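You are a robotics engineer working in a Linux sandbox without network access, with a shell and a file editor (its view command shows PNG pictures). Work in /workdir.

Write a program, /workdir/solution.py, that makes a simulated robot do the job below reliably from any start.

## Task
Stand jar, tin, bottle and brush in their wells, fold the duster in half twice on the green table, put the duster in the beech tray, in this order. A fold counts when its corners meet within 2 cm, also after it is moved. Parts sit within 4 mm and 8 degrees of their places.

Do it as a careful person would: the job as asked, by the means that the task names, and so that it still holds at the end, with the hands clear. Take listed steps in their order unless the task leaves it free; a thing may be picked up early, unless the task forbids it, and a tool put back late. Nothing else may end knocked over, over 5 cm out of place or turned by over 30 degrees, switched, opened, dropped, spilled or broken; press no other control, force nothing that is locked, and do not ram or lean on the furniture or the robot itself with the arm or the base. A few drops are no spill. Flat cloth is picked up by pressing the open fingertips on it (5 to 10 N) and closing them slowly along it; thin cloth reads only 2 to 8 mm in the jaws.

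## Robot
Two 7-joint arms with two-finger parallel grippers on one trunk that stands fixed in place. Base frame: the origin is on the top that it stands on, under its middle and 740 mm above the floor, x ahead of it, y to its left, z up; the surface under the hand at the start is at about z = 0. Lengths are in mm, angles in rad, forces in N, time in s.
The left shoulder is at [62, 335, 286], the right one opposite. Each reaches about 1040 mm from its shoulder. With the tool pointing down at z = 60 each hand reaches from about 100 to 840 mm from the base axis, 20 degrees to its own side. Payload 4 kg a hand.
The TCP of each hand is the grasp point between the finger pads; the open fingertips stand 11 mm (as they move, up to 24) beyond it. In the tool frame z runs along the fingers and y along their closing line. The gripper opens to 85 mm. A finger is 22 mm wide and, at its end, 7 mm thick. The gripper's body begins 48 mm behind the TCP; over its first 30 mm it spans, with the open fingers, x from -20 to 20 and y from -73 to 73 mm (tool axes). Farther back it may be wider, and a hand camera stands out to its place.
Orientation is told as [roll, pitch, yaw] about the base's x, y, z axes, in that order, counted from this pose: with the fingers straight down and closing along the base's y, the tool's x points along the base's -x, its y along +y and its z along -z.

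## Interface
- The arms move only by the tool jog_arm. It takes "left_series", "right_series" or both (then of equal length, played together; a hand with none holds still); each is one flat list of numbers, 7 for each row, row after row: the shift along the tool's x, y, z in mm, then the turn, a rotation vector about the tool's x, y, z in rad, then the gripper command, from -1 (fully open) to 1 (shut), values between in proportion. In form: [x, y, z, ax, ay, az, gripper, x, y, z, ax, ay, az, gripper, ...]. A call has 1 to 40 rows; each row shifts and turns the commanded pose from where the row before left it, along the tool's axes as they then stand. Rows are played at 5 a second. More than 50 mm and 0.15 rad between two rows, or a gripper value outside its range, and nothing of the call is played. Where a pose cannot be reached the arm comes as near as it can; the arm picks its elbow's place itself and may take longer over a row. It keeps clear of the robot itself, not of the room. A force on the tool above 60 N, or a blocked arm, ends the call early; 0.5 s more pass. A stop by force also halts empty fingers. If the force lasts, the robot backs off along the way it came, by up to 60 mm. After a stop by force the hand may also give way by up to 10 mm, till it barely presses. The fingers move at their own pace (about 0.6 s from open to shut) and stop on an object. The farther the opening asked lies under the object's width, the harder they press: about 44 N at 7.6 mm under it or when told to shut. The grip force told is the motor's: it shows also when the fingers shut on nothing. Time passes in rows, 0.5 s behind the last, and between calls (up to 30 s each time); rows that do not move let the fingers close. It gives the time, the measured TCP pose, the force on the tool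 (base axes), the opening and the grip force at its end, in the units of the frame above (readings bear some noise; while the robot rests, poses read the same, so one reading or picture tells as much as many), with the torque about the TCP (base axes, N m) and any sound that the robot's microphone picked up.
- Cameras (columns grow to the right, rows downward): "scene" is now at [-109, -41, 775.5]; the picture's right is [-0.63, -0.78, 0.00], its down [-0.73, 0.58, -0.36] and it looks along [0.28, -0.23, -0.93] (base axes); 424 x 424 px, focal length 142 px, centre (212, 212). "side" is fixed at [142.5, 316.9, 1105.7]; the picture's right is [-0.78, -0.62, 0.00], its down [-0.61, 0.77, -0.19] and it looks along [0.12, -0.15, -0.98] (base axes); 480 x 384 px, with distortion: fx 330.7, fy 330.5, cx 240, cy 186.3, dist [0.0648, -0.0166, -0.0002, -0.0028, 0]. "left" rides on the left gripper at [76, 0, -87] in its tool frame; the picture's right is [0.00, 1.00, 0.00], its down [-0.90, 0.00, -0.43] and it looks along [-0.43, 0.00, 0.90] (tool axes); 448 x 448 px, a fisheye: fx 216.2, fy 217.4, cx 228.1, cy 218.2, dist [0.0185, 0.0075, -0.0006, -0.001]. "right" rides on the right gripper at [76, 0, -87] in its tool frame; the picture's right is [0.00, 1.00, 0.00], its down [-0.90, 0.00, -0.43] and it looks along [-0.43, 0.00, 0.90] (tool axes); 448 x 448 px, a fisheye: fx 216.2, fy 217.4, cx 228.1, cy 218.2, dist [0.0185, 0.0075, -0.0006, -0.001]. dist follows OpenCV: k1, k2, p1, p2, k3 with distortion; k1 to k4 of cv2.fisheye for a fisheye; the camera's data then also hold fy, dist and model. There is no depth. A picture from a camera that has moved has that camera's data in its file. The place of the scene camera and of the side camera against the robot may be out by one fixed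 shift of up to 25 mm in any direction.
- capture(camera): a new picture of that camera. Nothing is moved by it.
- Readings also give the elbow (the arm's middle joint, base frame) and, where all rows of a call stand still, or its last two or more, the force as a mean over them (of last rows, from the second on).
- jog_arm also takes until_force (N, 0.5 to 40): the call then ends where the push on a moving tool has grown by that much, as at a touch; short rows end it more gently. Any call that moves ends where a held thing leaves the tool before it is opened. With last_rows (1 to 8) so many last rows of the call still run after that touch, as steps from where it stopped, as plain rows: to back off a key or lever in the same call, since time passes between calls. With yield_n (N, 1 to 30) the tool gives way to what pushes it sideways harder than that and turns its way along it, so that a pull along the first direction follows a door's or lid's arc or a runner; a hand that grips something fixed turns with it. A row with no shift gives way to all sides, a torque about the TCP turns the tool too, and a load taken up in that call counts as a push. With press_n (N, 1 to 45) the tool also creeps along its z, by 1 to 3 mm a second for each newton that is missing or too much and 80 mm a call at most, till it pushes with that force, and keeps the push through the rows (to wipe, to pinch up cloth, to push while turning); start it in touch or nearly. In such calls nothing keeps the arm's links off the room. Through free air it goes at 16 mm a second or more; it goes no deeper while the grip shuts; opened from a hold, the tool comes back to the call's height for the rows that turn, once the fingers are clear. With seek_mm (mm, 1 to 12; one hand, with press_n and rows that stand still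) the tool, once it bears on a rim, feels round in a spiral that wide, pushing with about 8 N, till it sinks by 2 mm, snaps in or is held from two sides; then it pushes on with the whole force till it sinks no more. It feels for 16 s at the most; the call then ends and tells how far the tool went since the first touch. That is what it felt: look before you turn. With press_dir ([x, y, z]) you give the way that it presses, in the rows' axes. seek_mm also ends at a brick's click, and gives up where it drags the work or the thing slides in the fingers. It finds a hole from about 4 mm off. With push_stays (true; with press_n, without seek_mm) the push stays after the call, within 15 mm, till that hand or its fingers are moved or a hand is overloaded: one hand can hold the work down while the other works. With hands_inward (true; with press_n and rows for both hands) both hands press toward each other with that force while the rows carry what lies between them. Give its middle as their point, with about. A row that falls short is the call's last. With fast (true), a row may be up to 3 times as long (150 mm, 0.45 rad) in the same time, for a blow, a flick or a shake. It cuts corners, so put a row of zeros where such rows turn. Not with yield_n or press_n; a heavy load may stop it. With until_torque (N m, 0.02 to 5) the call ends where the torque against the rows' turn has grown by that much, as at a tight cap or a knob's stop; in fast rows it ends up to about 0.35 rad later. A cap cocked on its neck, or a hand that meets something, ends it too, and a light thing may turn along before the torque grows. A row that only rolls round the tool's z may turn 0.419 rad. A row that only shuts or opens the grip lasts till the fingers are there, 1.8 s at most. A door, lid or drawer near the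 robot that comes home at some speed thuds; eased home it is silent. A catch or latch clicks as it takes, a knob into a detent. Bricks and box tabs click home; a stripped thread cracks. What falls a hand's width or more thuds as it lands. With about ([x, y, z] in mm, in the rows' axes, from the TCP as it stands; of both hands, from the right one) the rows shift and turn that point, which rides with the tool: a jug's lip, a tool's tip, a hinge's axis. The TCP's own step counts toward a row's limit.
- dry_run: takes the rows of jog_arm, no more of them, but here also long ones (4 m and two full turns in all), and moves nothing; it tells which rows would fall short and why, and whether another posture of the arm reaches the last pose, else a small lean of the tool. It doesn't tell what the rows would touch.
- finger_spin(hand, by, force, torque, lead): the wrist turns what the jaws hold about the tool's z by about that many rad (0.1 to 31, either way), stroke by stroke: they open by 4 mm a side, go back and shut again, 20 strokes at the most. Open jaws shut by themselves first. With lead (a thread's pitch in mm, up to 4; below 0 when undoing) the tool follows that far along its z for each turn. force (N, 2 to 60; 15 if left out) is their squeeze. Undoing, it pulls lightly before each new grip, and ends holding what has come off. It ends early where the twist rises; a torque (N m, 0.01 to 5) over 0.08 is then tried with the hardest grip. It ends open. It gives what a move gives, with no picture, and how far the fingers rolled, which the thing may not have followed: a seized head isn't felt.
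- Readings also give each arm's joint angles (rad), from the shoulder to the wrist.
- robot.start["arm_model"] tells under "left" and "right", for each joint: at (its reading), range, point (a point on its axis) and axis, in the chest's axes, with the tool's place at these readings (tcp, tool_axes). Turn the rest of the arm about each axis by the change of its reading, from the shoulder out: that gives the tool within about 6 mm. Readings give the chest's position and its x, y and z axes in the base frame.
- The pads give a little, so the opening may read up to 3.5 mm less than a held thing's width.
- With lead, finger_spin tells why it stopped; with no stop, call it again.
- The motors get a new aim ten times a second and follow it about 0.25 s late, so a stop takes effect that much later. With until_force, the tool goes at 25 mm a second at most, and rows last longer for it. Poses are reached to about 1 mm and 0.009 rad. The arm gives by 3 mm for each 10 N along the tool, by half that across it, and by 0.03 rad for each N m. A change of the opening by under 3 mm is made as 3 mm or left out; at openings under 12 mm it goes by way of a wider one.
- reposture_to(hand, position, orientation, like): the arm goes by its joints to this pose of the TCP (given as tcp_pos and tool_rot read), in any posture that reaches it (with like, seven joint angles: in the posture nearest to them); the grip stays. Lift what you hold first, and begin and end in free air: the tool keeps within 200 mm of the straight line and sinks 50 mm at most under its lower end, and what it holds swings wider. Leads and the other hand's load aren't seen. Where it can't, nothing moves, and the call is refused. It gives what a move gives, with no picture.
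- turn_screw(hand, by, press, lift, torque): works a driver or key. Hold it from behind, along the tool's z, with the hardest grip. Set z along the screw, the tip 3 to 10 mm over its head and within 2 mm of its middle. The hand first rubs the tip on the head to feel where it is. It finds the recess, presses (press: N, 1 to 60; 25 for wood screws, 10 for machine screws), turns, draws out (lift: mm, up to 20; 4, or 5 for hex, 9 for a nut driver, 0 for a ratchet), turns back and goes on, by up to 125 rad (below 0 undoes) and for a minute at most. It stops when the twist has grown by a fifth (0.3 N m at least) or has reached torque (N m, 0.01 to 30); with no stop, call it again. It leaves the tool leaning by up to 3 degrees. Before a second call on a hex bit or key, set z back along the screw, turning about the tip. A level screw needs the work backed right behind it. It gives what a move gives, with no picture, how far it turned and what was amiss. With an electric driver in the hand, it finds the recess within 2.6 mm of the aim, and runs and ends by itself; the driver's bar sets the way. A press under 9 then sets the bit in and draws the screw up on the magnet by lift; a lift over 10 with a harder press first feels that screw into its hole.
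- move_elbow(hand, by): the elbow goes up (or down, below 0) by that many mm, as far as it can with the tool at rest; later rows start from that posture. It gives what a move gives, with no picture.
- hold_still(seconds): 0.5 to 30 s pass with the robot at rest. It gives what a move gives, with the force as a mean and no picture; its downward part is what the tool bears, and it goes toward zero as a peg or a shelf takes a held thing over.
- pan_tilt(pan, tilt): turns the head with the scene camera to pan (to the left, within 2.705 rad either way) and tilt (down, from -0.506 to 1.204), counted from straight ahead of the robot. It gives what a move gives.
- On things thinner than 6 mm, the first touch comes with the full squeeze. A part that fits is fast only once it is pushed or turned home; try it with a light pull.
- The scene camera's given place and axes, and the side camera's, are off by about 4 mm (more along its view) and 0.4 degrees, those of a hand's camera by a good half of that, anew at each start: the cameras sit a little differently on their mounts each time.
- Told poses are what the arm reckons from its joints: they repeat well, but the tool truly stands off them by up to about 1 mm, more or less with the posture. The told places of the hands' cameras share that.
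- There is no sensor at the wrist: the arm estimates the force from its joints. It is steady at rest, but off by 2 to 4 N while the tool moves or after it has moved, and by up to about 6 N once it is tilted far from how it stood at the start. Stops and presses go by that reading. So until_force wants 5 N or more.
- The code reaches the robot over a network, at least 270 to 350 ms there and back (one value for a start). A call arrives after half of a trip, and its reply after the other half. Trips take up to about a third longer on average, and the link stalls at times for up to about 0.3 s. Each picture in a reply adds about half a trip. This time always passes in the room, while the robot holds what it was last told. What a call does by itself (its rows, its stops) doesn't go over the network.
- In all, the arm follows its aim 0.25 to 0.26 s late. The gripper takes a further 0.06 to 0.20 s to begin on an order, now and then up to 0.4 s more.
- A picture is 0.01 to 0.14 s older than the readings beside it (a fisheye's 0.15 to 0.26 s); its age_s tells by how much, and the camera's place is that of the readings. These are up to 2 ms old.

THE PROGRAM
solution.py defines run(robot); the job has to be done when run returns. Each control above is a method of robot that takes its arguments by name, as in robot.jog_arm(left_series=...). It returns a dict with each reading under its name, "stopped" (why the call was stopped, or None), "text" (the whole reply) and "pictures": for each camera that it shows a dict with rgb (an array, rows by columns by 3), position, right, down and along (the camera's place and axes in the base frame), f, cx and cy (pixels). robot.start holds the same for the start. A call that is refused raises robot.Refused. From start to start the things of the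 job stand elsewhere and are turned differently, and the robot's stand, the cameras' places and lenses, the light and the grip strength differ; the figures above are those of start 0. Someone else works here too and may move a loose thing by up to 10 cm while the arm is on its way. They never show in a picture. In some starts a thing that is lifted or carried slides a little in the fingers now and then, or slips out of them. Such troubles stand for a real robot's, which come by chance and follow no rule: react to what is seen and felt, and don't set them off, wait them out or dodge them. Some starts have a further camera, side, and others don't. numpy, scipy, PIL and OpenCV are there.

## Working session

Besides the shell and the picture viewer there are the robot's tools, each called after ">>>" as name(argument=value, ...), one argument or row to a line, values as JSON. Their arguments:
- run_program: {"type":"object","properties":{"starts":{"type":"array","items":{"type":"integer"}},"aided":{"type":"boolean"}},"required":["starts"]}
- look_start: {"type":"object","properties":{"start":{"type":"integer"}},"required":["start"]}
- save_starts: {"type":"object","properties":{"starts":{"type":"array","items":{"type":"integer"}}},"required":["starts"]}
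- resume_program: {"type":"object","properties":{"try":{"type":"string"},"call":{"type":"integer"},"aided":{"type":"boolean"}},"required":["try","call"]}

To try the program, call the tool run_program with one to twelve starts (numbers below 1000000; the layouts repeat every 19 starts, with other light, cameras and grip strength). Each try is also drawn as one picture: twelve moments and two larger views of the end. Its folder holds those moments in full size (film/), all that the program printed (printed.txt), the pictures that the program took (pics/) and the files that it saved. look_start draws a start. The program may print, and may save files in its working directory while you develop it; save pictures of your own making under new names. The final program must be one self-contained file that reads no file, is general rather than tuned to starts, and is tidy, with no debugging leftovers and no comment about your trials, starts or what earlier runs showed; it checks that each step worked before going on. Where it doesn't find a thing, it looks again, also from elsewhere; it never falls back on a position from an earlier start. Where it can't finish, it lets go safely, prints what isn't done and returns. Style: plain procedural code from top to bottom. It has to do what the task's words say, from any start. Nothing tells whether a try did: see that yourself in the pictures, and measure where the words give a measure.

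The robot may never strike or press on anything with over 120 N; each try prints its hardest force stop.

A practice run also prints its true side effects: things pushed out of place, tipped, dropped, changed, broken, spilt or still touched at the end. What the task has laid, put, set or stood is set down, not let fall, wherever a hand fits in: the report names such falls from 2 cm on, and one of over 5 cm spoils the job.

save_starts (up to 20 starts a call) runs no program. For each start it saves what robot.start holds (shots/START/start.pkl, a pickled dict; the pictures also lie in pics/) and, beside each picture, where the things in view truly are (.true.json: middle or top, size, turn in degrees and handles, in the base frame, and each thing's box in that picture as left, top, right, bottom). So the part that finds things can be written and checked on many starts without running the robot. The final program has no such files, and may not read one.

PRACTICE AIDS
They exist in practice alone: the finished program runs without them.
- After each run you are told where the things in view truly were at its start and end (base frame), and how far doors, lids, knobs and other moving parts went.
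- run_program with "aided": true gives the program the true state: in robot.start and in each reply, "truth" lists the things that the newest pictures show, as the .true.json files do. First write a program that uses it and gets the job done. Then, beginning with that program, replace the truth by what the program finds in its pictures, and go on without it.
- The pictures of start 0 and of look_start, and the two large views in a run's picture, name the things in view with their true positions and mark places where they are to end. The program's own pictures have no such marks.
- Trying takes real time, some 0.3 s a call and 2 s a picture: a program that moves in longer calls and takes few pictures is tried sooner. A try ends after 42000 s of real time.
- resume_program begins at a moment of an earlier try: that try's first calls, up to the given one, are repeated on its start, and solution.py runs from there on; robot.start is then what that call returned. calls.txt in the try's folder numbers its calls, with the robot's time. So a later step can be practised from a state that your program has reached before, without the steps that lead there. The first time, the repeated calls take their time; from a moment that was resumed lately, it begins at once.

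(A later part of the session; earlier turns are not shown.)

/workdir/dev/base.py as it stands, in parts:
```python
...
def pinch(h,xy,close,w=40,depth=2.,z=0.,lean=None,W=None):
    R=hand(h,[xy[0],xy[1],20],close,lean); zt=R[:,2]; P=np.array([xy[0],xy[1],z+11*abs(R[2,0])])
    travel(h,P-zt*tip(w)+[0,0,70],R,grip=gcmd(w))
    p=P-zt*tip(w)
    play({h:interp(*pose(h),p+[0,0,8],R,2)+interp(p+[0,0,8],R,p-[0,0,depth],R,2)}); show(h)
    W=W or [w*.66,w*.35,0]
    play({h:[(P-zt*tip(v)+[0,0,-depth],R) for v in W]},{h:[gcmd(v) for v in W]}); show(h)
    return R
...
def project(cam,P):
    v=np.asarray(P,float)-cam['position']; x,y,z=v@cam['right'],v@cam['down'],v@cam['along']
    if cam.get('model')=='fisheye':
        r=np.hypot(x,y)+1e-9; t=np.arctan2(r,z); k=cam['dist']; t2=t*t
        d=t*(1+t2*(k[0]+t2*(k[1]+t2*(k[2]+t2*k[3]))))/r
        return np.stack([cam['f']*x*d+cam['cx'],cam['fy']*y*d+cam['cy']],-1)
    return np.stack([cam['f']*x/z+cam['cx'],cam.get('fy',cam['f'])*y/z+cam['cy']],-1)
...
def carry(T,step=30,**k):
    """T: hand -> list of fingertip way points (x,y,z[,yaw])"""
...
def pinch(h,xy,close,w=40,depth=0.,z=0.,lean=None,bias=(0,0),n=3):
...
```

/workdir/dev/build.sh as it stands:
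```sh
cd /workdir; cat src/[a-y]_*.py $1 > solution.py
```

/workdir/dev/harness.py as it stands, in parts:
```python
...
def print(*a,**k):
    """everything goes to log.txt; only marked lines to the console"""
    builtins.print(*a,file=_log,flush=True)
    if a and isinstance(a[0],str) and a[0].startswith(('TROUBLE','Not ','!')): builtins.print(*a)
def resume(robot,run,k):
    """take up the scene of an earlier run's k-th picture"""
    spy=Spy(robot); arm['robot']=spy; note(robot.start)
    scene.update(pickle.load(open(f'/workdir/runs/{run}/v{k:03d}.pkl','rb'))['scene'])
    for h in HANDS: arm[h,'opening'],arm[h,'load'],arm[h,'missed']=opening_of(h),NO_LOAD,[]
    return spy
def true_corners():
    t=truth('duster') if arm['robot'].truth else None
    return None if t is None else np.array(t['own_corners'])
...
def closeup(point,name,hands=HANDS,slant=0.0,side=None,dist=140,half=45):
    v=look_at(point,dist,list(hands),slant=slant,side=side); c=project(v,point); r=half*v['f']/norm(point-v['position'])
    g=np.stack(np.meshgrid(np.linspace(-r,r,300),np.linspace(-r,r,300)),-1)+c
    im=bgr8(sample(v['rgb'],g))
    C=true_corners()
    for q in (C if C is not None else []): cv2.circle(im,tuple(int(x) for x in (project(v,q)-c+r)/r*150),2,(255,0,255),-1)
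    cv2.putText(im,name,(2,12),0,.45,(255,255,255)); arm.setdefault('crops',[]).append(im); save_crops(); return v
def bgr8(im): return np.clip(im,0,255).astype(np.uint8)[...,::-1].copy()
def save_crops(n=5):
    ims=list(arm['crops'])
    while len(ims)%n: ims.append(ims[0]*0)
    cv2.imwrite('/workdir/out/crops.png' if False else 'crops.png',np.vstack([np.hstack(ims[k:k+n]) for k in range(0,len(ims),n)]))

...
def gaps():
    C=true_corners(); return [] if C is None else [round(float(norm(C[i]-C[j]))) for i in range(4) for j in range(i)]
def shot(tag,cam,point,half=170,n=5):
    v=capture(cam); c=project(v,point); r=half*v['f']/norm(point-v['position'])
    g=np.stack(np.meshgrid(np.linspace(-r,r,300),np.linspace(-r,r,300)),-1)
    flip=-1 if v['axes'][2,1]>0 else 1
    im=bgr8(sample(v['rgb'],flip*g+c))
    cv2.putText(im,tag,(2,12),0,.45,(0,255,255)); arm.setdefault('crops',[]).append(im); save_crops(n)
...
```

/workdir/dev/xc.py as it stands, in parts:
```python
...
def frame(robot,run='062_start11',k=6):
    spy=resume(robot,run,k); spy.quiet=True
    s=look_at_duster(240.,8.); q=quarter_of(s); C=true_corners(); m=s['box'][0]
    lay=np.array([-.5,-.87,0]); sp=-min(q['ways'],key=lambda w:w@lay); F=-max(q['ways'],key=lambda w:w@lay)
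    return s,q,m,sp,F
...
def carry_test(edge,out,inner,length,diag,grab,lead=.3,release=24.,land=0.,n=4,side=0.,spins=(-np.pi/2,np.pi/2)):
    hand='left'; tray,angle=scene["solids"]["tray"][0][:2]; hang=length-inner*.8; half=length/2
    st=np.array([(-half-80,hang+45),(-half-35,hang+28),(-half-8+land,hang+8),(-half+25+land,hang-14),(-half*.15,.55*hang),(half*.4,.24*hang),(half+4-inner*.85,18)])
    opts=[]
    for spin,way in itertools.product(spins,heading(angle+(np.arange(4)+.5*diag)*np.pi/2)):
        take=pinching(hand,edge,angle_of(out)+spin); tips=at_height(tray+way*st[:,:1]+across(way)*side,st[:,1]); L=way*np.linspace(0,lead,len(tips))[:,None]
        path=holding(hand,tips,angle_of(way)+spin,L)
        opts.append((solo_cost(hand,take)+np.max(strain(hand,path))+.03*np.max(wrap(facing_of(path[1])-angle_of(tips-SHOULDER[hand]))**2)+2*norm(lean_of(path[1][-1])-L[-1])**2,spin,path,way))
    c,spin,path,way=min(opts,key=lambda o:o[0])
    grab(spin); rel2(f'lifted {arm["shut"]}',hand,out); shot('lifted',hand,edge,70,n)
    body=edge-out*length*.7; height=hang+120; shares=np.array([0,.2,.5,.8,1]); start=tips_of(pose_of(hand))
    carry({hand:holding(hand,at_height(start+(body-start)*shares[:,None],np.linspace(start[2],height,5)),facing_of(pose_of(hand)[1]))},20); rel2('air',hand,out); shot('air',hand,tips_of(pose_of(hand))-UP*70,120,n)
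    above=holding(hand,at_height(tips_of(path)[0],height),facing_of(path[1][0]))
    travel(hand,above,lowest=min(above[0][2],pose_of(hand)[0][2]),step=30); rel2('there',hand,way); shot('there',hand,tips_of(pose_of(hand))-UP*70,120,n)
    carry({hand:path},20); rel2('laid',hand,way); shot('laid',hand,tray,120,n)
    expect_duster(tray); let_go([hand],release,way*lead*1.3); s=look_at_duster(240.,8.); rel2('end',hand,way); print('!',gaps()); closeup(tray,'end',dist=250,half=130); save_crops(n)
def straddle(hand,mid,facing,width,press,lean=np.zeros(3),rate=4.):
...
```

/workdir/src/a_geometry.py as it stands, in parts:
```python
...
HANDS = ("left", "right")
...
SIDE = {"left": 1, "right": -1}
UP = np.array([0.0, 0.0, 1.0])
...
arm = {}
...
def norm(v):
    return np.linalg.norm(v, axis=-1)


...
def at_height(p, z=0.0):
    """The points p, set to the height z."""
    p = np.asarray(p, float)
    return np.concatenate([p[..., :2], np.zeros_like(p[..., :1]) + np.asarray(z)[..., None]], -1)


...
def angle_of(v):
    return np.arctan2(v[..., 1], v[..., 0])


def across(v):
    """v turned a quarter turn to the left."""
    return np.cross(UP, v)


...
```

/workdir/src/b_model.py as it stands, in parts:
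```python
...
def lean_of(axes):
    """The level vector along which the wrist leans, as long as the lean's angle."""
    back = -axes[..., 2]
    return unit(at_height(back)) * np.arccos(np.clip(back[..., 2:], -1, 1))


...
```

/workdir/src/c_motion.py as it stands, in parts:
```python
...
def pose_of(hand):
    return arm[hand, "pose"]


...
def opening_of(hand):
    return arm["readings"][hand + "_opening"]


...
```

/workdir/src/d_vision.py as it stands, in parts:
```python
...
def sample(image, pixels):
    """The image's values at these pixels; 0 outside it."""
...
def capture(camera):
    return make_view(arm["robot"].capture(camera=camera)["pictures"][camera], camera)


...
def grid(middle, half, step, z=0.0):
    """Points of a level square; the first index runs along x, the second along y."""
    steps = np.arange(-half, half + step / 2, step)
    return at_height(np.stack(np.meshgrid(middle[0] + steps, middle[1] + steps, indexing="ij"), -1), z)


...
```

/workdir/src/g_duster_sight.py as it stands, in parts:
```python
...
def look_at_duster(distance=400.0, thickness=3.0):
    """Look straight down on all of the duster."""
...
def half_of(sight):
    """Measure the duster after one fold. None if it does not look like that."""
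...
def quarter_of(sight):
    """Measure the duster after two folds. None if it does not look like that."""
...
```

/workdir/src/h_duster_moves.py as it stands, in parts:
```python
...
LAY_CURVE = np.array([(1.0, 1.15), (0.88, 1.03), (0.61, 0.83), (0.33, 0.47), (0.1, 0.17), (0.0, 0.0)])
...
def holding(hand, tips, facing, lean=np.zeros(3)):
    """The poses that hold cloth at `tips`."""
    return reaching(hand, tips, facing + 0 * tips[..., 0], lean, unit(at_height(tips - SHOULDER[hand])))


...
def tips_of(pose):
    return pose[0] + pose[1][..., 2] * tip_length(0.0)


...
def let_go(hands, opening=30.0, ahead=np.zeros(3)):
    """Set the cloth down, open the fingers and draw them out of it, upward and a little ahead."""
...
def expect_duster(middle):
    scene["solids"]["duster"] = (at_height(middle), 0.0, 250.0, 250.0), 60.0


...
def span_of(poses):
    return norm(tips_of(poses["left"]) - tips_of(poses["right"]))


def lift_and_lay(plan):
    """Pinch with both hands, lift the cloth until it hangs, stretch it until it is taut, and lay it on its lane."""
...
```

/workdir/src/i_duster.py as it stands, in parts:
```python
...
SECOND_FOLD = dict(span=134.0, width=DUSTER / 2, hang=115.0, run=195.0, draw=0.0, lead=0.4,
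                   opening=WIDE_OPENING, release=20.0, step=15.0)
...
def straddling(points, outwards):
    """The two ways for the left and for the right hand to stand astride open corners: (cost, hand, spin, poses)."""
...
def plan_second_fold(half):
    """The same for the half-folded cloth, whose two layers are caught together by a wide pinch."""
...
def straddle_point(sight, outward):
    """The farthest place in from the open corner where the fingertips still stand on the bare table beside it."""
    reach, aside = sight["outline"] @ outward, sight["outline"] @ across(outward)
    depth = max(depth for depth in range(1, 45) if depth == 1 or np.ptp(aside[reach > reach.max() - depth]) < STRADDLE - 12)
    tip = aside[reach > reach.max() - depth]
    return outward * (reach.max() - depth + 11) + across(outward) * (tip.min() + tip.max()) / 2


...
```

View /workdir/out/t.png

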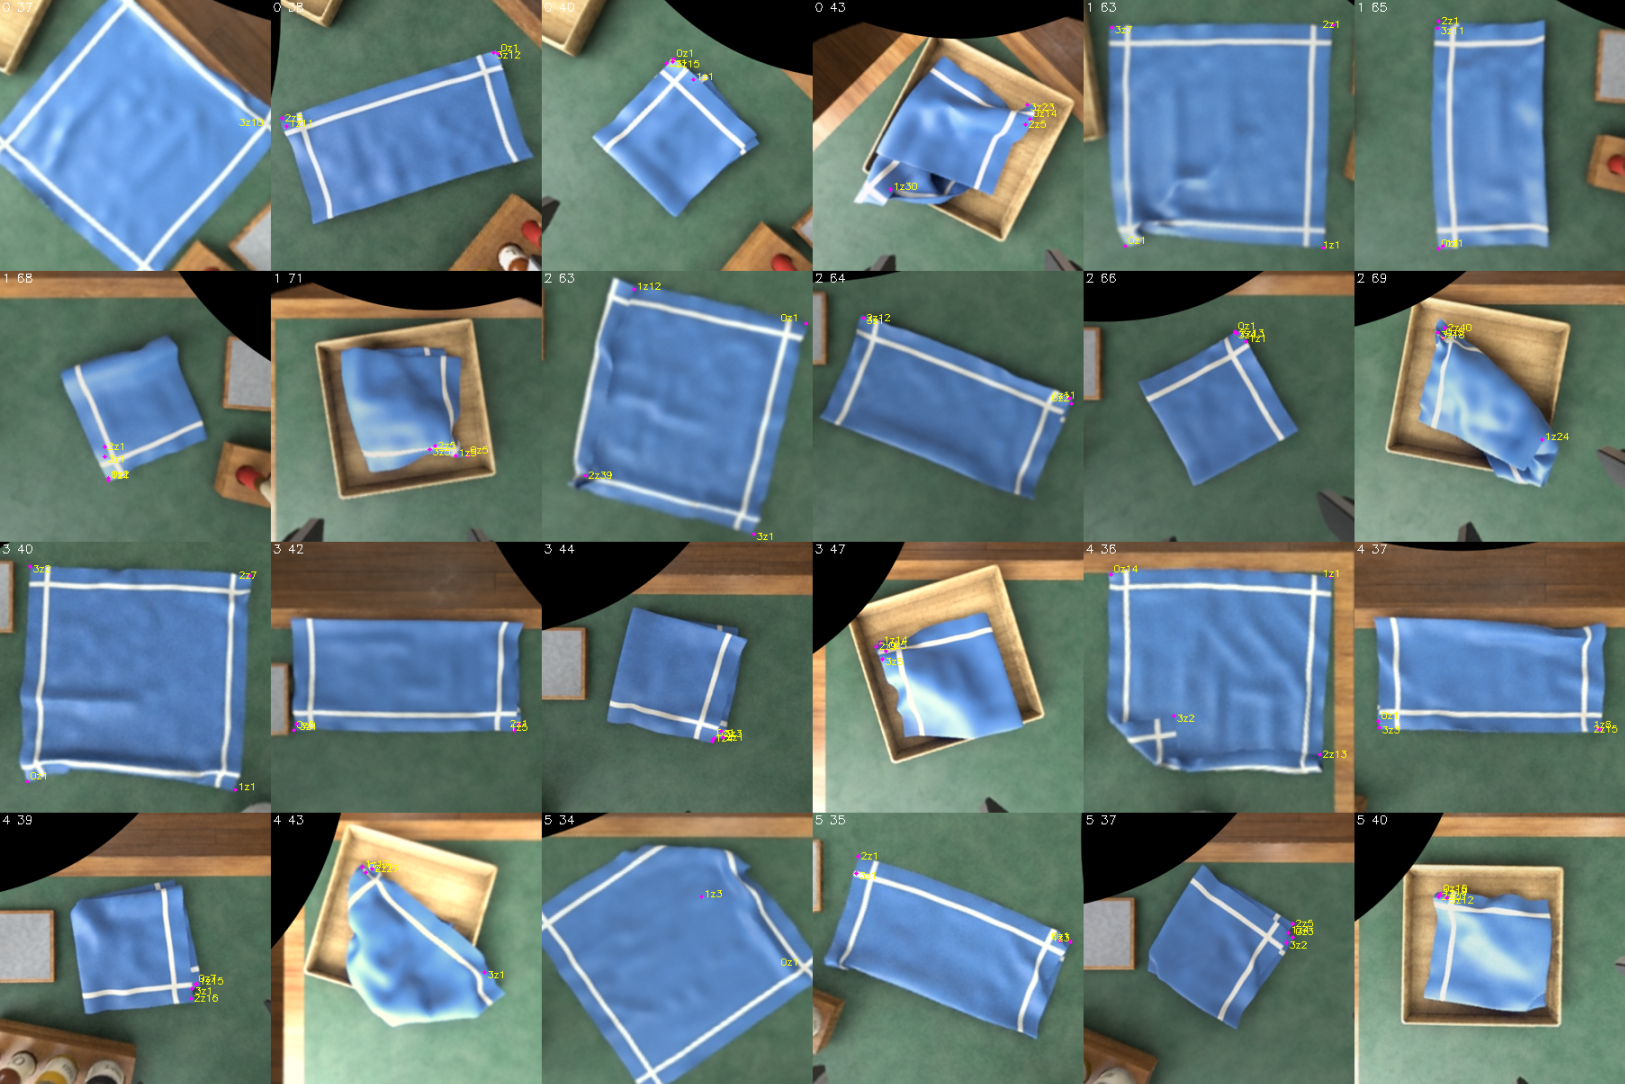

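```bash
cd /workdir; cat > dev/x33.py <<'EOF'
def run(robot):
    s,q,m,sp,F=frame(robot)
    out=q['closed']; p=straddle_point(s,out)
    carry_test(p+out*20,out,22.,221.,True,lambda spin:straddle('left',p,angle_of(out)+spin,84.,3.0),spins=(0,np.pi),release=50.)
EOF
sed -i 's/(half\*.4,.24\*hang),(half+4-inner\*.85,18)\])/(half*.3,.24*hang),(half-6-inner*.85,18)])/' dev/xc.py
sh dev/build.sh "dev/harness.py dev/xc.py dev/x33.py"
```

```text
(no output)
```

>>> resume_program(
  try="062_start11",
  call=197,
  aided=true,
)

```text
start 11: the program ran to its end; ended at 635 s after 29 calls; force stops 0; side effects: none; picture: runs/070_start11/film.png
truly, at the start (base frame, mm): oak holder middle [202.0, 147.0, 14.0], turned -98.0 degrees; beeswax jar middle [367.0, 343.0, 27.0], turned -50.0 degrees; polish tin middle [367.0, 101.0, 43.0], turned 75.0 degrees; oil bottle middle [447.0, 40.0, 15.0], turned -172.0 degrees; stubby brush middle [394.0, 178.0, 53.0], turned -104.0 degrees; duster middle [140.0, 775.0, 23.0], its own corners [[94.0, 778.0, 1.0], [145.0, 854.0, 5.0], [211.0, 844.0, 2.0], [98.0, 695.0, 4.0]], 17% lying open; green table top [115.0, 260.0, 0.0], turned 90.0 degrees; beech tray top [399.0, 795.0, 4.0], turned 92.0 degrees; polish board middle [389.0, 184.0, 4.0], turned 94.0 degrees; beech tray middle [399.0, 795.0, 13.0], turned 92.0 degrees
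truly, at the end (base frame, mm): oak holder middle [203.0, 147.0, 14.0], turned -98.0 degrees; beeswax jar middle [212.0, 215.0, 35.0], turned 76.0 degrees; polish tin middle [205.0, 161.0, 43.0], turned 111.0 degrees; oil bottle middle [198.0, 112.0, 50.0], turned 174.0 degrees; stubby brush middle [192.0, 69.0, 53.0], turned -82.0 degrees; duster middle [394.0, 799.0, 17.0], its own corners [[449.0, 884.0, 6.0], [436.0, 865.0, 7.0], [451.0, 886.0, 10.0], [450.0, 878.0, 20.0]], 21% lying open; green table top [115.0, 260.0, 0.0], turned 90.0 degrees; beech tray top [399.0, 795.0, 4.0], turned 92.0 degrees; beech tray middle [399.0, 795.0, 13.0], turned 92.0 degrees
! press 10.1 1.0
! press 40.3 10.3 0.9
! press 3.0 9.5 0.6
! lifted [3.0] (-188,4,-24) (-184,-11,-24) (-190,-9,-18) (-183,-2,-13) 3.0
! air (-74,5,-156) (-79,-8,-143) (-93,-2,-140) (-93,5,-130) 3.0
! there (-66,-29,-134) (-65,-22,-121) (-80,-19,-118) (-86,-15,-107) 2.7
! laid (-183,-23,-12) (-160,-19,-11) (-186,-23,-8) (-179,-18,1) 2.7
! end (-173,-34,-124) (-150,-30,-123) (-176,-33,-120) (-169,-29,-110) 85.1
! [23, 5, 26, 15, 23, 13]
```

```bash
cd /workdir; cp $(ls -d runs/0* | tail -1)/crops.png out/c.png
```

```text
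(no output)
```

View /workdir/out/c.png

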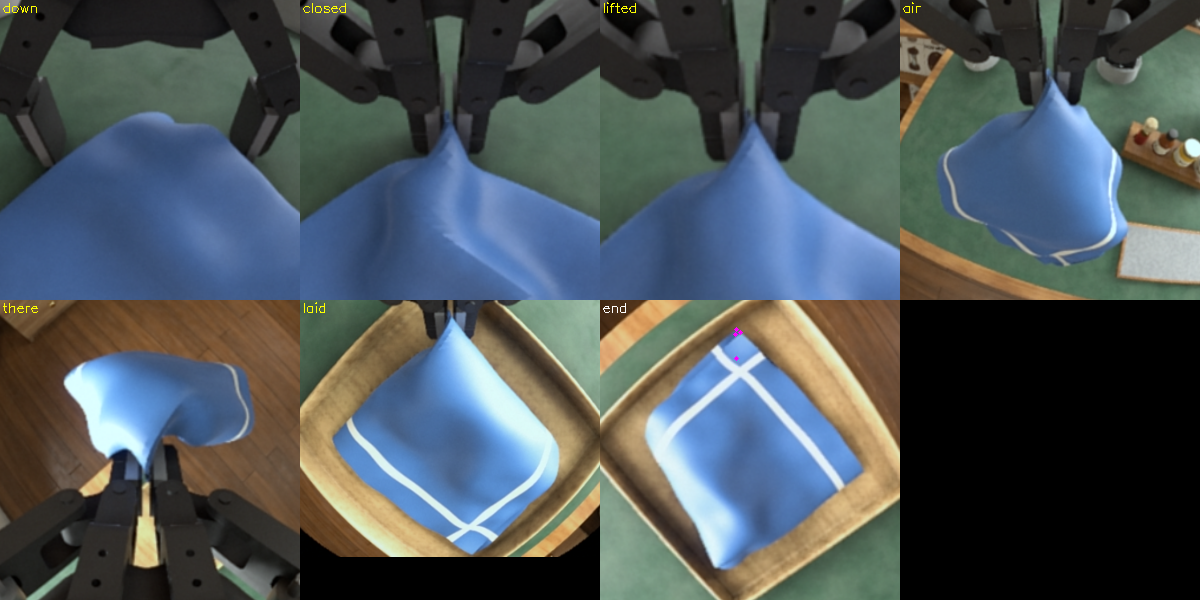

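```bash
cd /workdir; wc -c dev/x1[0-9].py dev/x2*.py dev/x3[01].py | head -20; grep -l "wipe\|iron\|stroke" dev/*.py; cat dev/corners.py dev/pinchdist.py | cut -c1-220; ls runs | tr '\n' ' ' | cut -c1-1500
```

```text
 2671 dev/x10.py
 1761 dev/x11.py
 1269 dev/x12.py
 1559 dev/x13.py
 1020 dev/x14.py
 2488 dev/x15.py
 2149 dev/x16.py
 2063 dev/x17.py
 2231 dev/x18.py
 1606 dev/x19.py
 1084 dev/x2.py
 1558 dev/x20.py
 1727 dev/x21.py
 1644 dev/x22.py
  900 dev/x23.py
  243 dev/x30.py
 1556 dev/x31.py
27529 total
dev/x23.py
import sys,re,ast,numpy as np
from scipy.optimize import least_squares
def inward(C):
    "how far each corner is drawn in, from sides and diagonals"
    Q=np.array([[-155,-155],[155,-155],[155,155],[-155,155.]]); best=None
    for m in (1,-1):
        def res(p):
            c,s=np.cos(p[2]),np.sin(p[2]); return (Q*[1,m]@np.array([[c,s],[-s,c]])+p[:2]-C[:,:2])
        d=C[1]-C[0]
        f=least_squares(lambda p:res(p).ravel(),[*C[:,:2].mean(0),np.arctan2(d[1],d[0])],loss='cauchy',f_scale=4)
        if best is None or f.cost<best[0]: best=f.cost,np.linalg.norm(res(f.x),axis=1)
    return best[1]
if __name__=='__main__':
  for run in sys.argv[1:]:
    L=open(f'/workdir/runs/{run}/log.txt').read().split('\n'); out=[]
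    for i,l in enumerate(L):
        m=re.match(r'sight v0*(\d+) t=(\d+) area (\S+)',l)
        if m and L[i+1].startswith('   true'):
            C=np.array(ast.literal_eval(re.search(r'\[\[.*?\]\]',L[i+1])[0]))
            if float(m[3])>.85: out.append(m[1]+':'+','.join(f'{d:.0f}'+(f'^{z:.0f}' if z>2 else '') for d,z in zip(inward(C),C[:,2])))
            else: out.append('.')
    print(run[4:],' '.join(out))
import sys,re,ast,numpy as np
sys.path.insert(0,'/workdir/dev'); from corners import inward
for run in sys.argv[1:]:
    L=open(f'/workdir/runs/{run}/log.txt').read().split('\n'); out=[]; C=None
    for i,l in enumerate(L):
        m=re.match(r'sight v0*(\d+) t=(\d+) area (\S+)',l)
        if m and L[i+1].startswith('   true'):
            C=np.array(ast.literal_eval(re.search(r'\[\[.*?\]\]',L[i+1])[0])); d=inward(C)
            out.append(f'\n {m[1]} a{m[3]} '+(' '.join(f'{d[k]:.0f}^{C[k,2]:.0f}' for k in (1,3)) if float(m[3])>.8 else f'z{C[1,2]:.0f} z{C[3,2]:.0f}'))
        elif l.startswith('pair') and C is not None:
            P=np.array(ast.literal_eval(re.search(r'\[\[.*?\]\]',l)[0])); out.append(f'P{l.split()[2]} '+str([int(np.linalg.norm((P-C[k])[:,:2],axis=1).min()) for k in (1,3)]))
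        elif l.startswith('hang') and C is not None:
            P=np.array([float(x) for x in re.search(r'\[(.*?)\]',l)[1].split()]); out.append('H '+str([int(np.linalg.norm((P-C[k])[:2])) for k in (1,3)]))
        elif l.startswith('lifted'): out.append(l[7:].replace(' ',''))
        elif '== flat' in l: break
    print(run,' '.join(out))
003_start1 004_start9 005_start9 006_start9 007_start9 008_start9 009_start9 010_start9 011_start9 012_start9 013_start9 014_start9 015_start9 016_start9 017_start9 018_start9 019_start9 020_start9 021_start9 022_start6 023_start0 023_start3 023_start4 024_start19 024_start20 024_start21 024_start22 024_start23 024_start24 024_start25 024_start26 024_start27 024_start28 024_start29 024_start30 025_start19 025_start22 025_start23 025_start26 026_start19 026_start23 026_start26 026_start31 026_start32 026_start35 027_start20 027_start21 027_start24 027_start25 027_start28 027_start30 027_start33 027_start34 027_start35 027_start36 027_start37 027_start50 028_start24 029_start36 030_start2 031_start0 031_start1 031_start10 031_start11 031_start13 031_start14 031_start17 031_start2 031_start3 031_start5 031_start7 031_start9 032_start9 033_start9 034_start9 035_start0 035_start1 035_start10 035_start11 035_start13 035_start14 035_start2 035_start3 035_start4 035_start5 035_start7 035_start9 036_start1 037_start11 038_start11 039_start1 040_start1 041_start11 042_start11 043_start11 044_start11 045_start11 046_start11 047_start11 048_start11 049_start11 050_start11 051_start11 052_start11 053_start11 054_start11 055_start11 056_start11 057_start11 058_start11 059_start11 060_start11 061_start11 062_start11 063_start11 064_start11 065_start11 066_start11 067_start11 068_start11 069_start0 069_start1 069_start12 069_start13 069_start14 069_start2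 069_start3 069_start4 069_start5 069
```

```bash
cd /workdir; cat dev/x23.py; python dev/corners.py runs_dummy 2>/dev/null; python dev/corners.py $(ls runs | grep "^031\|^035\|^069"); python dev/pinchdist.py 069_start5 069_start6 069_start14 | head -40
```

```text
X,Y=np.eye(3)[:2]; Z0=np.zeros(3)
def run(robot):
    spy=resume(robot,'045_start11',12); spy.quiet=True
    sight=look_at_duster(340.); mid,along,inward,L,W=half_frame(sight); along=along*np.sign(along[1])
    fold=mid+inward*extent(sight,mid,inward); rel('before',Y); keep=scene['solids'].pop('duster')
    R=lambda s,i,z: tip_pose(fold+along*s-inward*i+UP*z,tool_axes(angle_of(inward)),80.)
    go('right',R(0,8,60),opening=80.,lowest=80.)
    def S(tag): rel(f'{tag} F{wrench("right")[2]}',Y)
    jog({'right':[R(0,8,20),R(0,8,1)]},pressing=True,step=5.); S('press'); jog({'right':[R(0,8,25)]}); S('up')
    for s in (-90,90):
        jog({'right':[R(s,8,25),R(s,8,1),R(s,8,25)]},step=5.); S(f'press {s}')
    for s in (0,-90,90):
        jog({'right':[R(s,22,25),R(s,22,8),R(s,2,3),R(s,2,25)]},step=5.); S(f'wipe {s}')
    scene['solids']['duster']=keep
    fold2(IF=10,IM=16,stretch=4,LEAD=.7)
start0 . . . . . . . . . . . .
start1 . . . . 76:1^14,7^13,1,16 77:4^11,1,2^6,9 . .
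start10 . . . . . . . . . . 59:12^8,1,10^8,38 60:28,38,1^5,49
start11 
start13 . . . . . . . . . . . .
start14 . . . . . . . . . . . .
start17 . . . . . . . . . . . .
start2 
start3 . . . . . . 52:43^16,30,1,71 . . . 61:4,102^6,12^8,27 62:9^3,34,1^13,33
start5 . . . . . . . . . . . .
start7 
start9 . . . . . . 38:22^17,18^3,1^6,36^14 39:3,1,1^8,22^11 . .
start0 
start1 . . . . . 47:24,76^3,2^3,40 48:9,51^15,1,40 49:2^7,12^15,21,32 51:4,20^15,4^11,12 52:2,29^16,3,7 53:4^7,18^16,2,13 54:2^15,39^22,7,1 55:0^5,17^18,0^5,20 . . . . . . 63:32^10,33^15,0,27 64:5^9,16^18,15,31 65:2^10,31^16,9^3,2 66:10^14,14^18,1,26 67:2^4,45^16,2^3,6 68:3^10,15^17,1^3,29 69:1^5,36^14,2^3,7 70:2^4,19^16,1,22 71:4,45^16,6,2 72:0,22^17,4,24 73:2,38^14,1,10
start10 . . . . . . . 35:1,52,15^5,2 36:38,64,23^4,16 37:2,29^6,2^4,1 38:2,18^3,1^4,6 39:2,11^11,2,2 . . . . . . . . . 49:1,11^10,1,7^7 . . .
start11 . . . 34:2,43,19^12,2 35:2,4,2^7,15 36:2,10,2^7,14 37:1^5,64^7,72^5,50 38:1^5,64^7,72^5,50 39:23,38^3,55^7,57 40:3,59,6^6,3 41:1^13,49,10^8,1 42:2^8,26,10^9,3 . . . . . . 50:2^6,40,1^3,41 51:27^6,39,33^6,25 52:1^7,46,3,20 53:8^6,53,2,7^11 54:1^7,47,5^4,21^6 55:2^5,40,2^7,52^5 56:1^10,41,2^3,42 57:2^8,50,2,3^8 58:0^7,45,2,20^5 59:2^8,51,3,0^8 60:1^7,45,1^4,12^6 . . .
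start13 
start14 . . . . . . . 36:8^7,84,2^4,87 . . . . . . . . . 47:1^6,60,42,42 48:1^3,65,74,57 49:31,99,4^32,30 50:31,99,4^32,30 51:31,99,4^32,30 52:31,99,4^32,30 53:31,99,4^32,30 54:31,99,4^32,30 55:31,99,4^32,30 56:31,99,4^32,30 57:31,99,4^32,30
start2 . . . . . . . . . . . . . . . . . . . . . . . . . . . .
start3 
start4 . . 33:2,1,3^4,5 34:1,73,1,2 35:1,1,2^3,6 36:1,10,2^8,1 37:2,2,1,20 38:2,1,2,12 . . 41:2,2,3^7,9 42:3,23,16,9 43:1^3,1,0,14 44:3^10,5,3,1 . . . . . . . 53:1,10,4,2 54:2,2,3,24 55:2,24,3,3^6 56:12,21,2,7 57:12,21,2,7 58:12,21,2,7 59:12,21,2,7 60:12,21,2,7 61:12,21,2,7 62:12,21,2,7
start5 . . . . . 37:19,74^3,35^5,52 39:15,70^3,29^6,53 . . . 43:1,26^12,1^6,35 44:1,54^14,29^19,11 45:1,29^18,1^15,8 46:1,18^16,2^15,28 . . . . . . . . 56:6,40^15,2^10,41^7 57:2,48,2^7,31 58:2,11^14,2^6,44 59:4,11^15,2^6,52^11 60:1^4,21^14,1^7,35^6 61:0^10,20^15,1^10,38^8 62:1^4,15^14,1^10,50^12 63:3^12,5^15,17^20,58^10 64:0^8,13^14,21^9,56
start7 
start9 
start0 . . . . 37:1^4,1,6,9^10 . . . . . . . . . . 51:1,14^20,2^10,36^8 . . .
start1 . . . . . 63:19,12,3,1^7 . . .
start12 
start13 . . . . . . . . . . . . . . . . . . . . . . . .
start14 . . . . 33:32,14^5,1,8 . . . . . . . . . . . . . . . . .
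start2 . . . . . . . . . . . . . . . . . . .
start3 . . . . . . . 39:19,17^4,9^5,1 40:15,8,1^7,6 . . . . . . 52:2^9,10,2^3,1^6 . . . . . . .
start4 . . . . . . . . . . . . . . . . . 55:11^7,11,7^20,60 . . . . .
start5 . . . 34:2,151^3,3,3 . . .
start6 . . . . . . . 53:1,20,13^3,27 54:4,35,7,3 . . . . . . . . . 71:33^6,6,2,20 72:1^5,27,0,4^3
start7 
start9 . . . . . . . . . . . . . . . . . . . . . .
069_start5 
 31 a0.23 z3 z14 H [165, 56] [2.5] 
 32 a0.50 z1 z10 H [59, 260] [2.2] 
 33 a0.34 z16 z6 P124 [47, 168] [10.1,2.2] 
 34 a0.91 151^3 3^1 P275 [76, 153] [2.5,2.5] 
 35 a0.51 z3 z1 P134 [145, 156] [4.7,4.3] 
 37 a0.27 z4 z2 [4.0] 
 40 a0.20 z19 z12
069_start6 
 44 a0.25 z5 z11 H [71, 178] [2.2] 
 45 a0.37 z2 z1 P164 [57, 56] [2.2,2.2] 
 47 a0.33 z2 z33 P200 [76, 12] [4.1,1.9] 
 48 a0.55 z4 z44 P168 [59, 25] [0.0,1.9] 
 50 a0.56 z2 z28 H [272, 223] [2.2] 
 51 a0.32 z14 z9 P148 [59, 49] [1.9,2.2] 
 52 a0.52 z1 z1 P140 [212, 42] [1.9,2.2] 
 53 a0.96 20^1 27^1 P196 [38, 267] [1.9,1.9] 
 54 a0.92 35^1 3^1 P273 [138, 149] [2.2,2.2] 
 55 a0.51 z1 z11 P136 [152, 148] [3.3,3.3] 
 57 a0.29 z13 z25 [0.0] 
 59 a0.29 z13 z25 [2.2] 
 63 a0.28 z15 z13 
 64 a0.29 z15 z13 H [77, 212] [1.9] 
 65 a0.38 z29 z3 H [60, 100] [5.2] 
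 67 a0.23 z49 z7 H [69, 116] [3.0] 
 69 a0.28 z6 z1 H [57, 159] [2.2] 
 70 a0.42 z15 z1 P120 [24, 154] [2.2,1.9] 
 71 a0.89 6^1 20^1 P196 [64, 282] [1.9,2.2] 
 72 a0.95 27^1 4^3
069_start14 
 28 a0.17 z7 z1 H [140, 26] [4.4] 
 30 a0.31 z1 z1 H [108, 21] [2.4] 
 31 a0.48 z6 z7 P140 [183, 50] [2.0,2.0] 
 32 a0.75 z4 z-10 P164 [60, 229] [1.6,2.0] 
 33 a0.86 14^5 8^-17 P156 [58, 290] [0.0,2.0] 
 35 a0.83 24^2 15^-26 P188 [58, 274] [2.4,1.6] 
 36 a0.73 z-20 z1 H [283, 183] [2.4] 
 37 a0.40 z18 z20 H [197, 122] [3.2] 
 38 a0.25 z1 z2 H [76, 91] [3.2] 
 40 a0.25 z15 z28 H [71, 85] [4.8] 
```

```bash
cd /workdir; cat > dev/xf.py <<'EOF'
def trace(tag,w):
    capture('scene'); C=true_corners(); m=np.mean([tips_of(pose_of(h)) for h in HANDS],0); a=across(w)
    print('!',tag,f'z{m[2]:.0f}',' '.join(f'({(c-m)@w:.0f},{(c-m)@a:.0f},z{c[2]:.0f})' for c in C),[opening_of(h) for h in HANDS])
def set_curve(style,stations):
    global LAY_CURVE
    st=np.array(stations,float); style['run']=-st[0,0]; LAY_CURVE=np.c_[st[:,0]/st[0,0],st[:,1]/style['hang']]
def traced_lay(plan,marks=(),pace=22,pics=True):
    def stations(first,last,span):
        slack=plan["lines"][first:last]*(plan["span"]-span)/2
        return {h:(p[0][first:last]-SIDE[h]*slack,p[1][first:last]) for h,p in plan["paths"].items()}
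    w=plan['way']; n=len(plan['lines']); mid=lambda:np.mean([tips_of(pose_of(h)) for h in HANDS],0)
    pinch(plan["take"],plan["opening"],plan.get('depth',1.0),plan.get('pace',7.5)); span=min(span_of(plan["take"]),plan["span"])
    carry(stations(0,1,span),plan["step"]); span=plan['span'] if span>plan['span']-5 else span
    w0=across(plan['lines'][0])*np.sign(across(plan['lines'][-1])@w); trace('top',w0)
    if pics: shot('top','left',mid()-UP*70,130,4); shot('top','right',mid()-UP*70,130,4)
    carry(stations(1,6,span),plan["step"]); last=6
    for k in list(marks)+[n-5]:
        if 5+k>last: carry(stations(last,5+k,span),pace); last=5+k
        trace(f'st{k}',w)
    expect_duster(plan["middle"]); let_go(HANDS,plan["release"],w*max(plan["lead"],0)); s=look_at_duster(240.,6.)
    C=true_corners(); m=C.mean(0); a=across(w); print('! end',' '.join(f'({(c-m)@w:.0f},{(c-m)@a:.0f},z{c[2]:.0f})' for c in C),max(gaps()))
    closeup(s['box'][0],'end',dist=250,half=130); closeup(m,'corner',dist=150,half=50,slant=.7,side=angle_of(m-s['box'][0])); save_crops(4)
    return s
def half_state(robot):
    t=robot.start['time_s']
    for f in __import__('glob').glob('/workdir/runs/*/rec.jsonl'):
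        for l in open(f):
            r=json.loads(l)
            if abs(r['t']-t)<.8 and r['C'] and r['stage']==1: run,v=f.split('/')[3],r['v']
    spy=resume(robot,run,v); spy.quiet=True
    s=look_at_duster(320.,4.); return s,half_of(s)
EOF
cat > dev/x34.py <<'EOF'
def run(robot):
    s,half=half_state(robot)
    set_curve(SECOND_FOLD,[(-250,180),(-235,150),(-170,122),(-120,100),(-65,55),(-20,20),(0,11)])
    plan=plan_second_fold(half); print('!',round(plan['cost'],1))
    traced_lay(plan,(1,2,3,4,5))
EOF
sh dev/build.sh "dev/harness.py dev/xf.py dev/x34.py"; grep -n "^181\|^ *181" runs/069_start0/calls.txt | cut -c1-150; grep '"stage": 1' runs/069_start0/rec.jsonl | cut -c1-80
```

```text
181:181 547.0 s capture
{"stage": 1, "v": 38, "call": 181, "t": 546.6, "area": 0.5144641683103222, "smoo
{"stage": 1, "v": 52, "call": 336, "t": 1129.8, "area": 0.5147107166337935, "smo
```

>>> resume_program(
  try="069_start0",
  call=181,
  aided=true,
)

```text
start 0: the program ran to its end; ended at 642 s after 36 calls; force stops 0; side effects: none; picture: runs/071_start0/film.png
truly, at the start (base frame, mm): oak holder middle [177.0, 73.0, 14.0], turned -39.0 degrees; beeswax jar middle [340.0, -3.0, 27.0], turned 108.0 degrees; polish tin middle [149.0, -131.0, 43.0], turned -45.0 degrees; oil bottle middle [254.0, -228.0, 15.0], turned -135.0 degrees; stubby brush middle [270.0, -52.0, 53.0], turned 97.0 degrees; duster middle [434.0, 460.0, 25.0], its own corners [[389.0, 485.0, 1.0], [495.0, 543.0, 7.0], [527.0, 482.0, 1.0], [379.0, 440.0, 1.0]], 17% lying open; green table top [88.0, 138.0, 0.0], turned 45.0 degrees; beech tray top [647.0, 341.0, 4.0], turned 63.0 degrees; beech tray middle [647.0, 341.0, 13.0], turned 63.0 degrees; polish board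 middle [230.0, -117.0, 4.0], turned 45.0 degrees
truly, at the end (base frame, mm): oak holder middle [176.0, 73.0, 14.0], turned -39.0 degrees; beeswax jar middle [122.0, 118.0, 35.0], turned 83.0 degrees; polish tin middle [167.0, 81.0, 43.0], turned 6.0 degrees; oil bottle middle [203.0, 52.0, 50.0], turned 73.0 degrees; stubby brush middle [237.0, 24.0, 53.0], turned 117.0 degrees; duster middle [382.0, 157.0, 7.0], its own corners [[490.0, 156.0, 1.0], [481.0, 128.0, 1.0], [483.0, 167.0, 1.0], [485.0, 158.0, 13.0]], 27% lying open; green table top [88.0, 138.0, 0.0], turned 45.0 degrees; beech tray top [647.0, 341.0, 4.0], turned 63.0 degrees; beech tray middle [647.0, 341.0, 13.0], turned 63.0 degrees; polish board middle [230.0, -117.0, 4.0], turned 45.0 degrees
! 0.5
! top z180 (13,-78,z56) (21,-53,z41) (19,-82,z57) (-8,-72,z64) [4.8, 4.5]
! st1 z179 (9,-82,z57) (17,-55,z40) (13,-82,z56) (-12,-74,z64) [4.8, 4.5]
! st2 z151 (12,-80,z27) (21,-52,z11) (17,-81,z26) (-8,-72,z33) [4.8, 4.5]
! st3 z121 (-21,-82,z1) (-42,-57,z1) (9,-82,z1) (-28,-80,z11) [4.8, 4.5]
! st4 z100 (-54,-86,z1) (-72,-58,z1) (-41,-85,z1) (-53,-82,z5) [4.8, 4.5]
! st5 z55 (-103,-86,z1) (-117,-58,z1) (-88,-87,z1) (-98,-83,z12) [4.8, 4.5]
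! st7 z11 (-128,-82,z1) (-143,-55,z1) (-116,-84,z1) (-124,-79,z14) [5.1, 4.5]
! end (-1,-6,z1) (-14,20,z1) (12,-9,z1) (4,-4,z13) 39
```

```bash
cd /workdir; cp $(ls -d runs/0* | tail -1)/crops.png out/c.png
```

```text
(no output)
```

View /workdir/out/c.png

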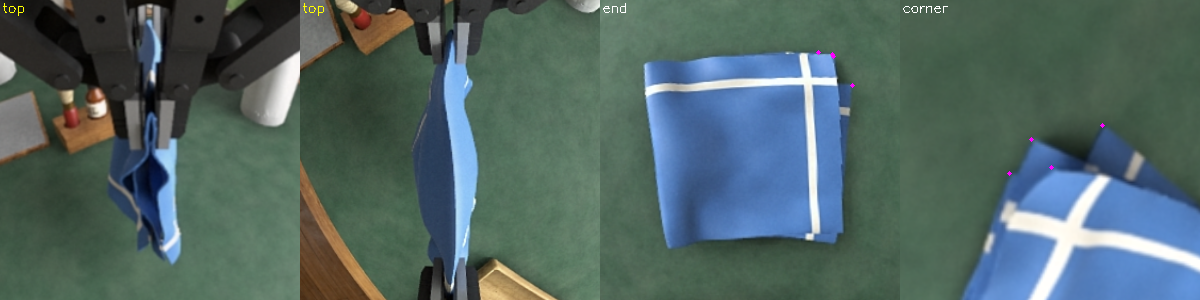

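```bash
cd /workdir; cat >> dev/xf.py <<'EOF'
def diag(tag,out,origin=None,look=False):
    if look: capture('scene')
    C=true_corners(); m=C.mean(0)*[1,1,0] if origin is None else origin*[1,1,0]; a=across(out)
    print('!',tag,' '.join(f'({(c-m)@out:.0f},{(c-m)@a:.0f},z{c[2]:.0f})' for c in C),max(gaps()))
def settle(s,curve,lean=0.,depth=3.,width=84.,release=50.,marks=(),inset=0.,top=200.,lead=.3,pace=20):
    q=quarter_of(s); out=q['closed'] if q else arm['out']; arm['out']=out
    p=straddle_point(s,out)-out*inset
    c,hand,spin,take=min(straddling(p,out),key=lambda o:o[0]+norm(lean_of(o[3][1])))
    pinch({hand:take},width,depth,4.); f=angle_of(out)+spin
    up=np.array([(-15,60),(-60,120),(-110,top-25),(curve[0][0],top)],float)
    carry({hand:holding(hand,at_height(p+out*up[:,:1],up[:,1]),f,out*lean*np.array([.4,.8,1,1])[:,None])},20); diag(f'air {arm["lifted"]}',out,tips_of(pose_of(hand)),True); shot('air',hand,tips_of(pose_of(hand))-UP*70-out*40,130,4)
    st=np.array(curve,float); path=holding(hand,at_height(p+out*st[:,:1],st[:,1]),f,out*np.linspace(lean,max(lean,lead),len(st))[:,None]); last=0
    for k in [*marks,len(st)]:
        carry({hand:(path[0][last:k],path[1][last:k])},pace); last=k
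        if k<len(st): diag(f' st{k}',out,tips_of(pose_of(hand)),True)
    expect_duster(p-out*90); let_go([hand],release,out*max(lean,lead)*1.2); s=look_at_duster(240.,6.); diag(f'settled {s["area"]:.2f}',out)
    m=s['box'][0]; crop(s['view'],m,130,'end'); return s
def crop(v,m,half,tag):
    st=half/150; P=grid(m,half,st,5)[:300,:300]; im=bgr8(sample(v['rgb'],project(v,P))[::-1,::-1]); C=true_corners()
    for q in C: cv2.circle(im,tuple(int(x) for x in (P[-1,-1]-q)[1::-1]/st),2,(255,0,255),-1)
    cv2.putText(im,tag,(2,12),0,.45,(255,255,255)); arm.setdefault('crops',[]).append(im); save_crops(4)
def fold2(half):
    set_curve(SECOND_FOLD,[(-250,180),(-235,150),(-170,122),(-120,100),(-65,55),(-20,20),(0,11)])
    plan=plan_second_fold(half); lift_and_lay(plan); s=look_at_duster(240.,6.); q=quarter_of(s); diag('folded',q['closed']); crop(s['view'],s['box'][0],130,'folded'); return s
EOF
cat > dev/x34.py <<'EOF'
def run(robot):
    s,half=half_state(robot); s=fold2(half)
    A=[(-190,190),(-170,160),(-110,130),(-60,85),(-20,35),(0,16)]
    s=settle(s,A,0.); s=settle(s,A,.5); s=settle(s,A,0.); s=settle(s,A,.5)
EOF
sh dev/build.sh "dev/harness.py dev/xf.py dev/x34.py"
```

```text
(no output)
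```

>>> resume_program(
  try="069_start0",
  call=181,
  aided=true,
)

```text
start 0: the program ran to its end; ended at 766 s after 66 calls; force stops 0; side effects: none; picture: runs/072_start0/film.png
truly, at the start (base frame, mm): oak holder middle [177.0, 73.0, 14.0], turned -39.0 degrees; beeswax jar middle [340.0, -3.0, 27.0], turned 108.0 degrees; polish tin middle [149.0, -131.0, 43.0], turned -45.0 degrees; oil bottle middle [254.0, -228.0, 15.0], turned -135.0 degrees; stubby brush middle [270.0, -52.0, 53.0], turned 97.0 degrees; duster middle [434.0, 460.0, 25.0], its own corners [[389.0, 485.0, 1.0], [495.0, 543.0, 7.0], [527.0, 482.0, 1.0], [379.0, 440.0, 1.0]], 17% lying open; green table top [88.0, 138.0, 0.0], turned 45.0 degrees; beech tray top [647.0, 341.0, 4.0], turned 63.0 degrees; beech tray middle [647.0, 341.0, 13.0], turned 63.0 degrees; polish board middle [230.0, -117.0, 4.0], turned 45.0 degrees
truly, at the end (base frame, mm): oak holder middle [176.0, 73.0, 14.0], turned -39.0 degrees; beeswax jar middle [122.0, 118.0, 35.0], turned 83.0 degrees; polish tin middle [167.0, 81.0, 43.0], turned 6.0 degrees; oil bottle middle [203.0, 52.0, 50.0], turned 73.0 degrees; stubby brush middle [237.0, 24.0, 53.0], turned 117.0 degrees; duster middle [320.0, 125.0, 15.0], its own corners [[407.0, 73.0, 14.0], [401.0, 48.0, 1.0], [427.0, 74.0, 6.0], [381.0, 91.0, 14.0]], 24% lying open; green table top [88.0, 138.0, 0.0], turned 45.0 degrees; beech tray top [647.0, 341.0, 4.0], turned 63.0 degrees; polish board middle [230.0, -117.0, 4.0], turned 45.0 degrees
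! folded (-6,-7,z2) (7,28,z1) (1,-12,z1) (-1,-8,z15) 40
! air [4.5] (-77,0,z66) (-72,41,z72) (-71,7,z56) (-86,-5,z81) 49
! settled 0.23 (-6,-13,z3) (11,34,z1) (-9,-10,z1) (3,-12,z12) 50
! air [3.3] (-84,17,z92) (-82,51,z98) (-68,21,z71) (-92,11,z120) 56
! settled 0.24 (-8,-11,z6) (11,33,z1) (-13,-6,z3) (11,-16,z15) 51
! air [2.7] (-73,34,z66) (-55,46,z56) (-58,10,z34) (-78,31,z96) 68
! settled 0.26 (-7,1,z14) (19,22,z1) (-25,-20,z6) (14,-2,z19) 61
! air [2.4] (-81,11,z71) (-74,36,z65) (-48,20,z36) (-89,4,z112) 88
! settled 0.26 (-2,-2,z14) (-5,23,z1) (-21,-10,z6) (28,-11,z14) 50
```

```bash
cd /workdir; cp $(ls -d runs/0* | tail -1)/crops.png out/c.png
```

```text
(no output)
```

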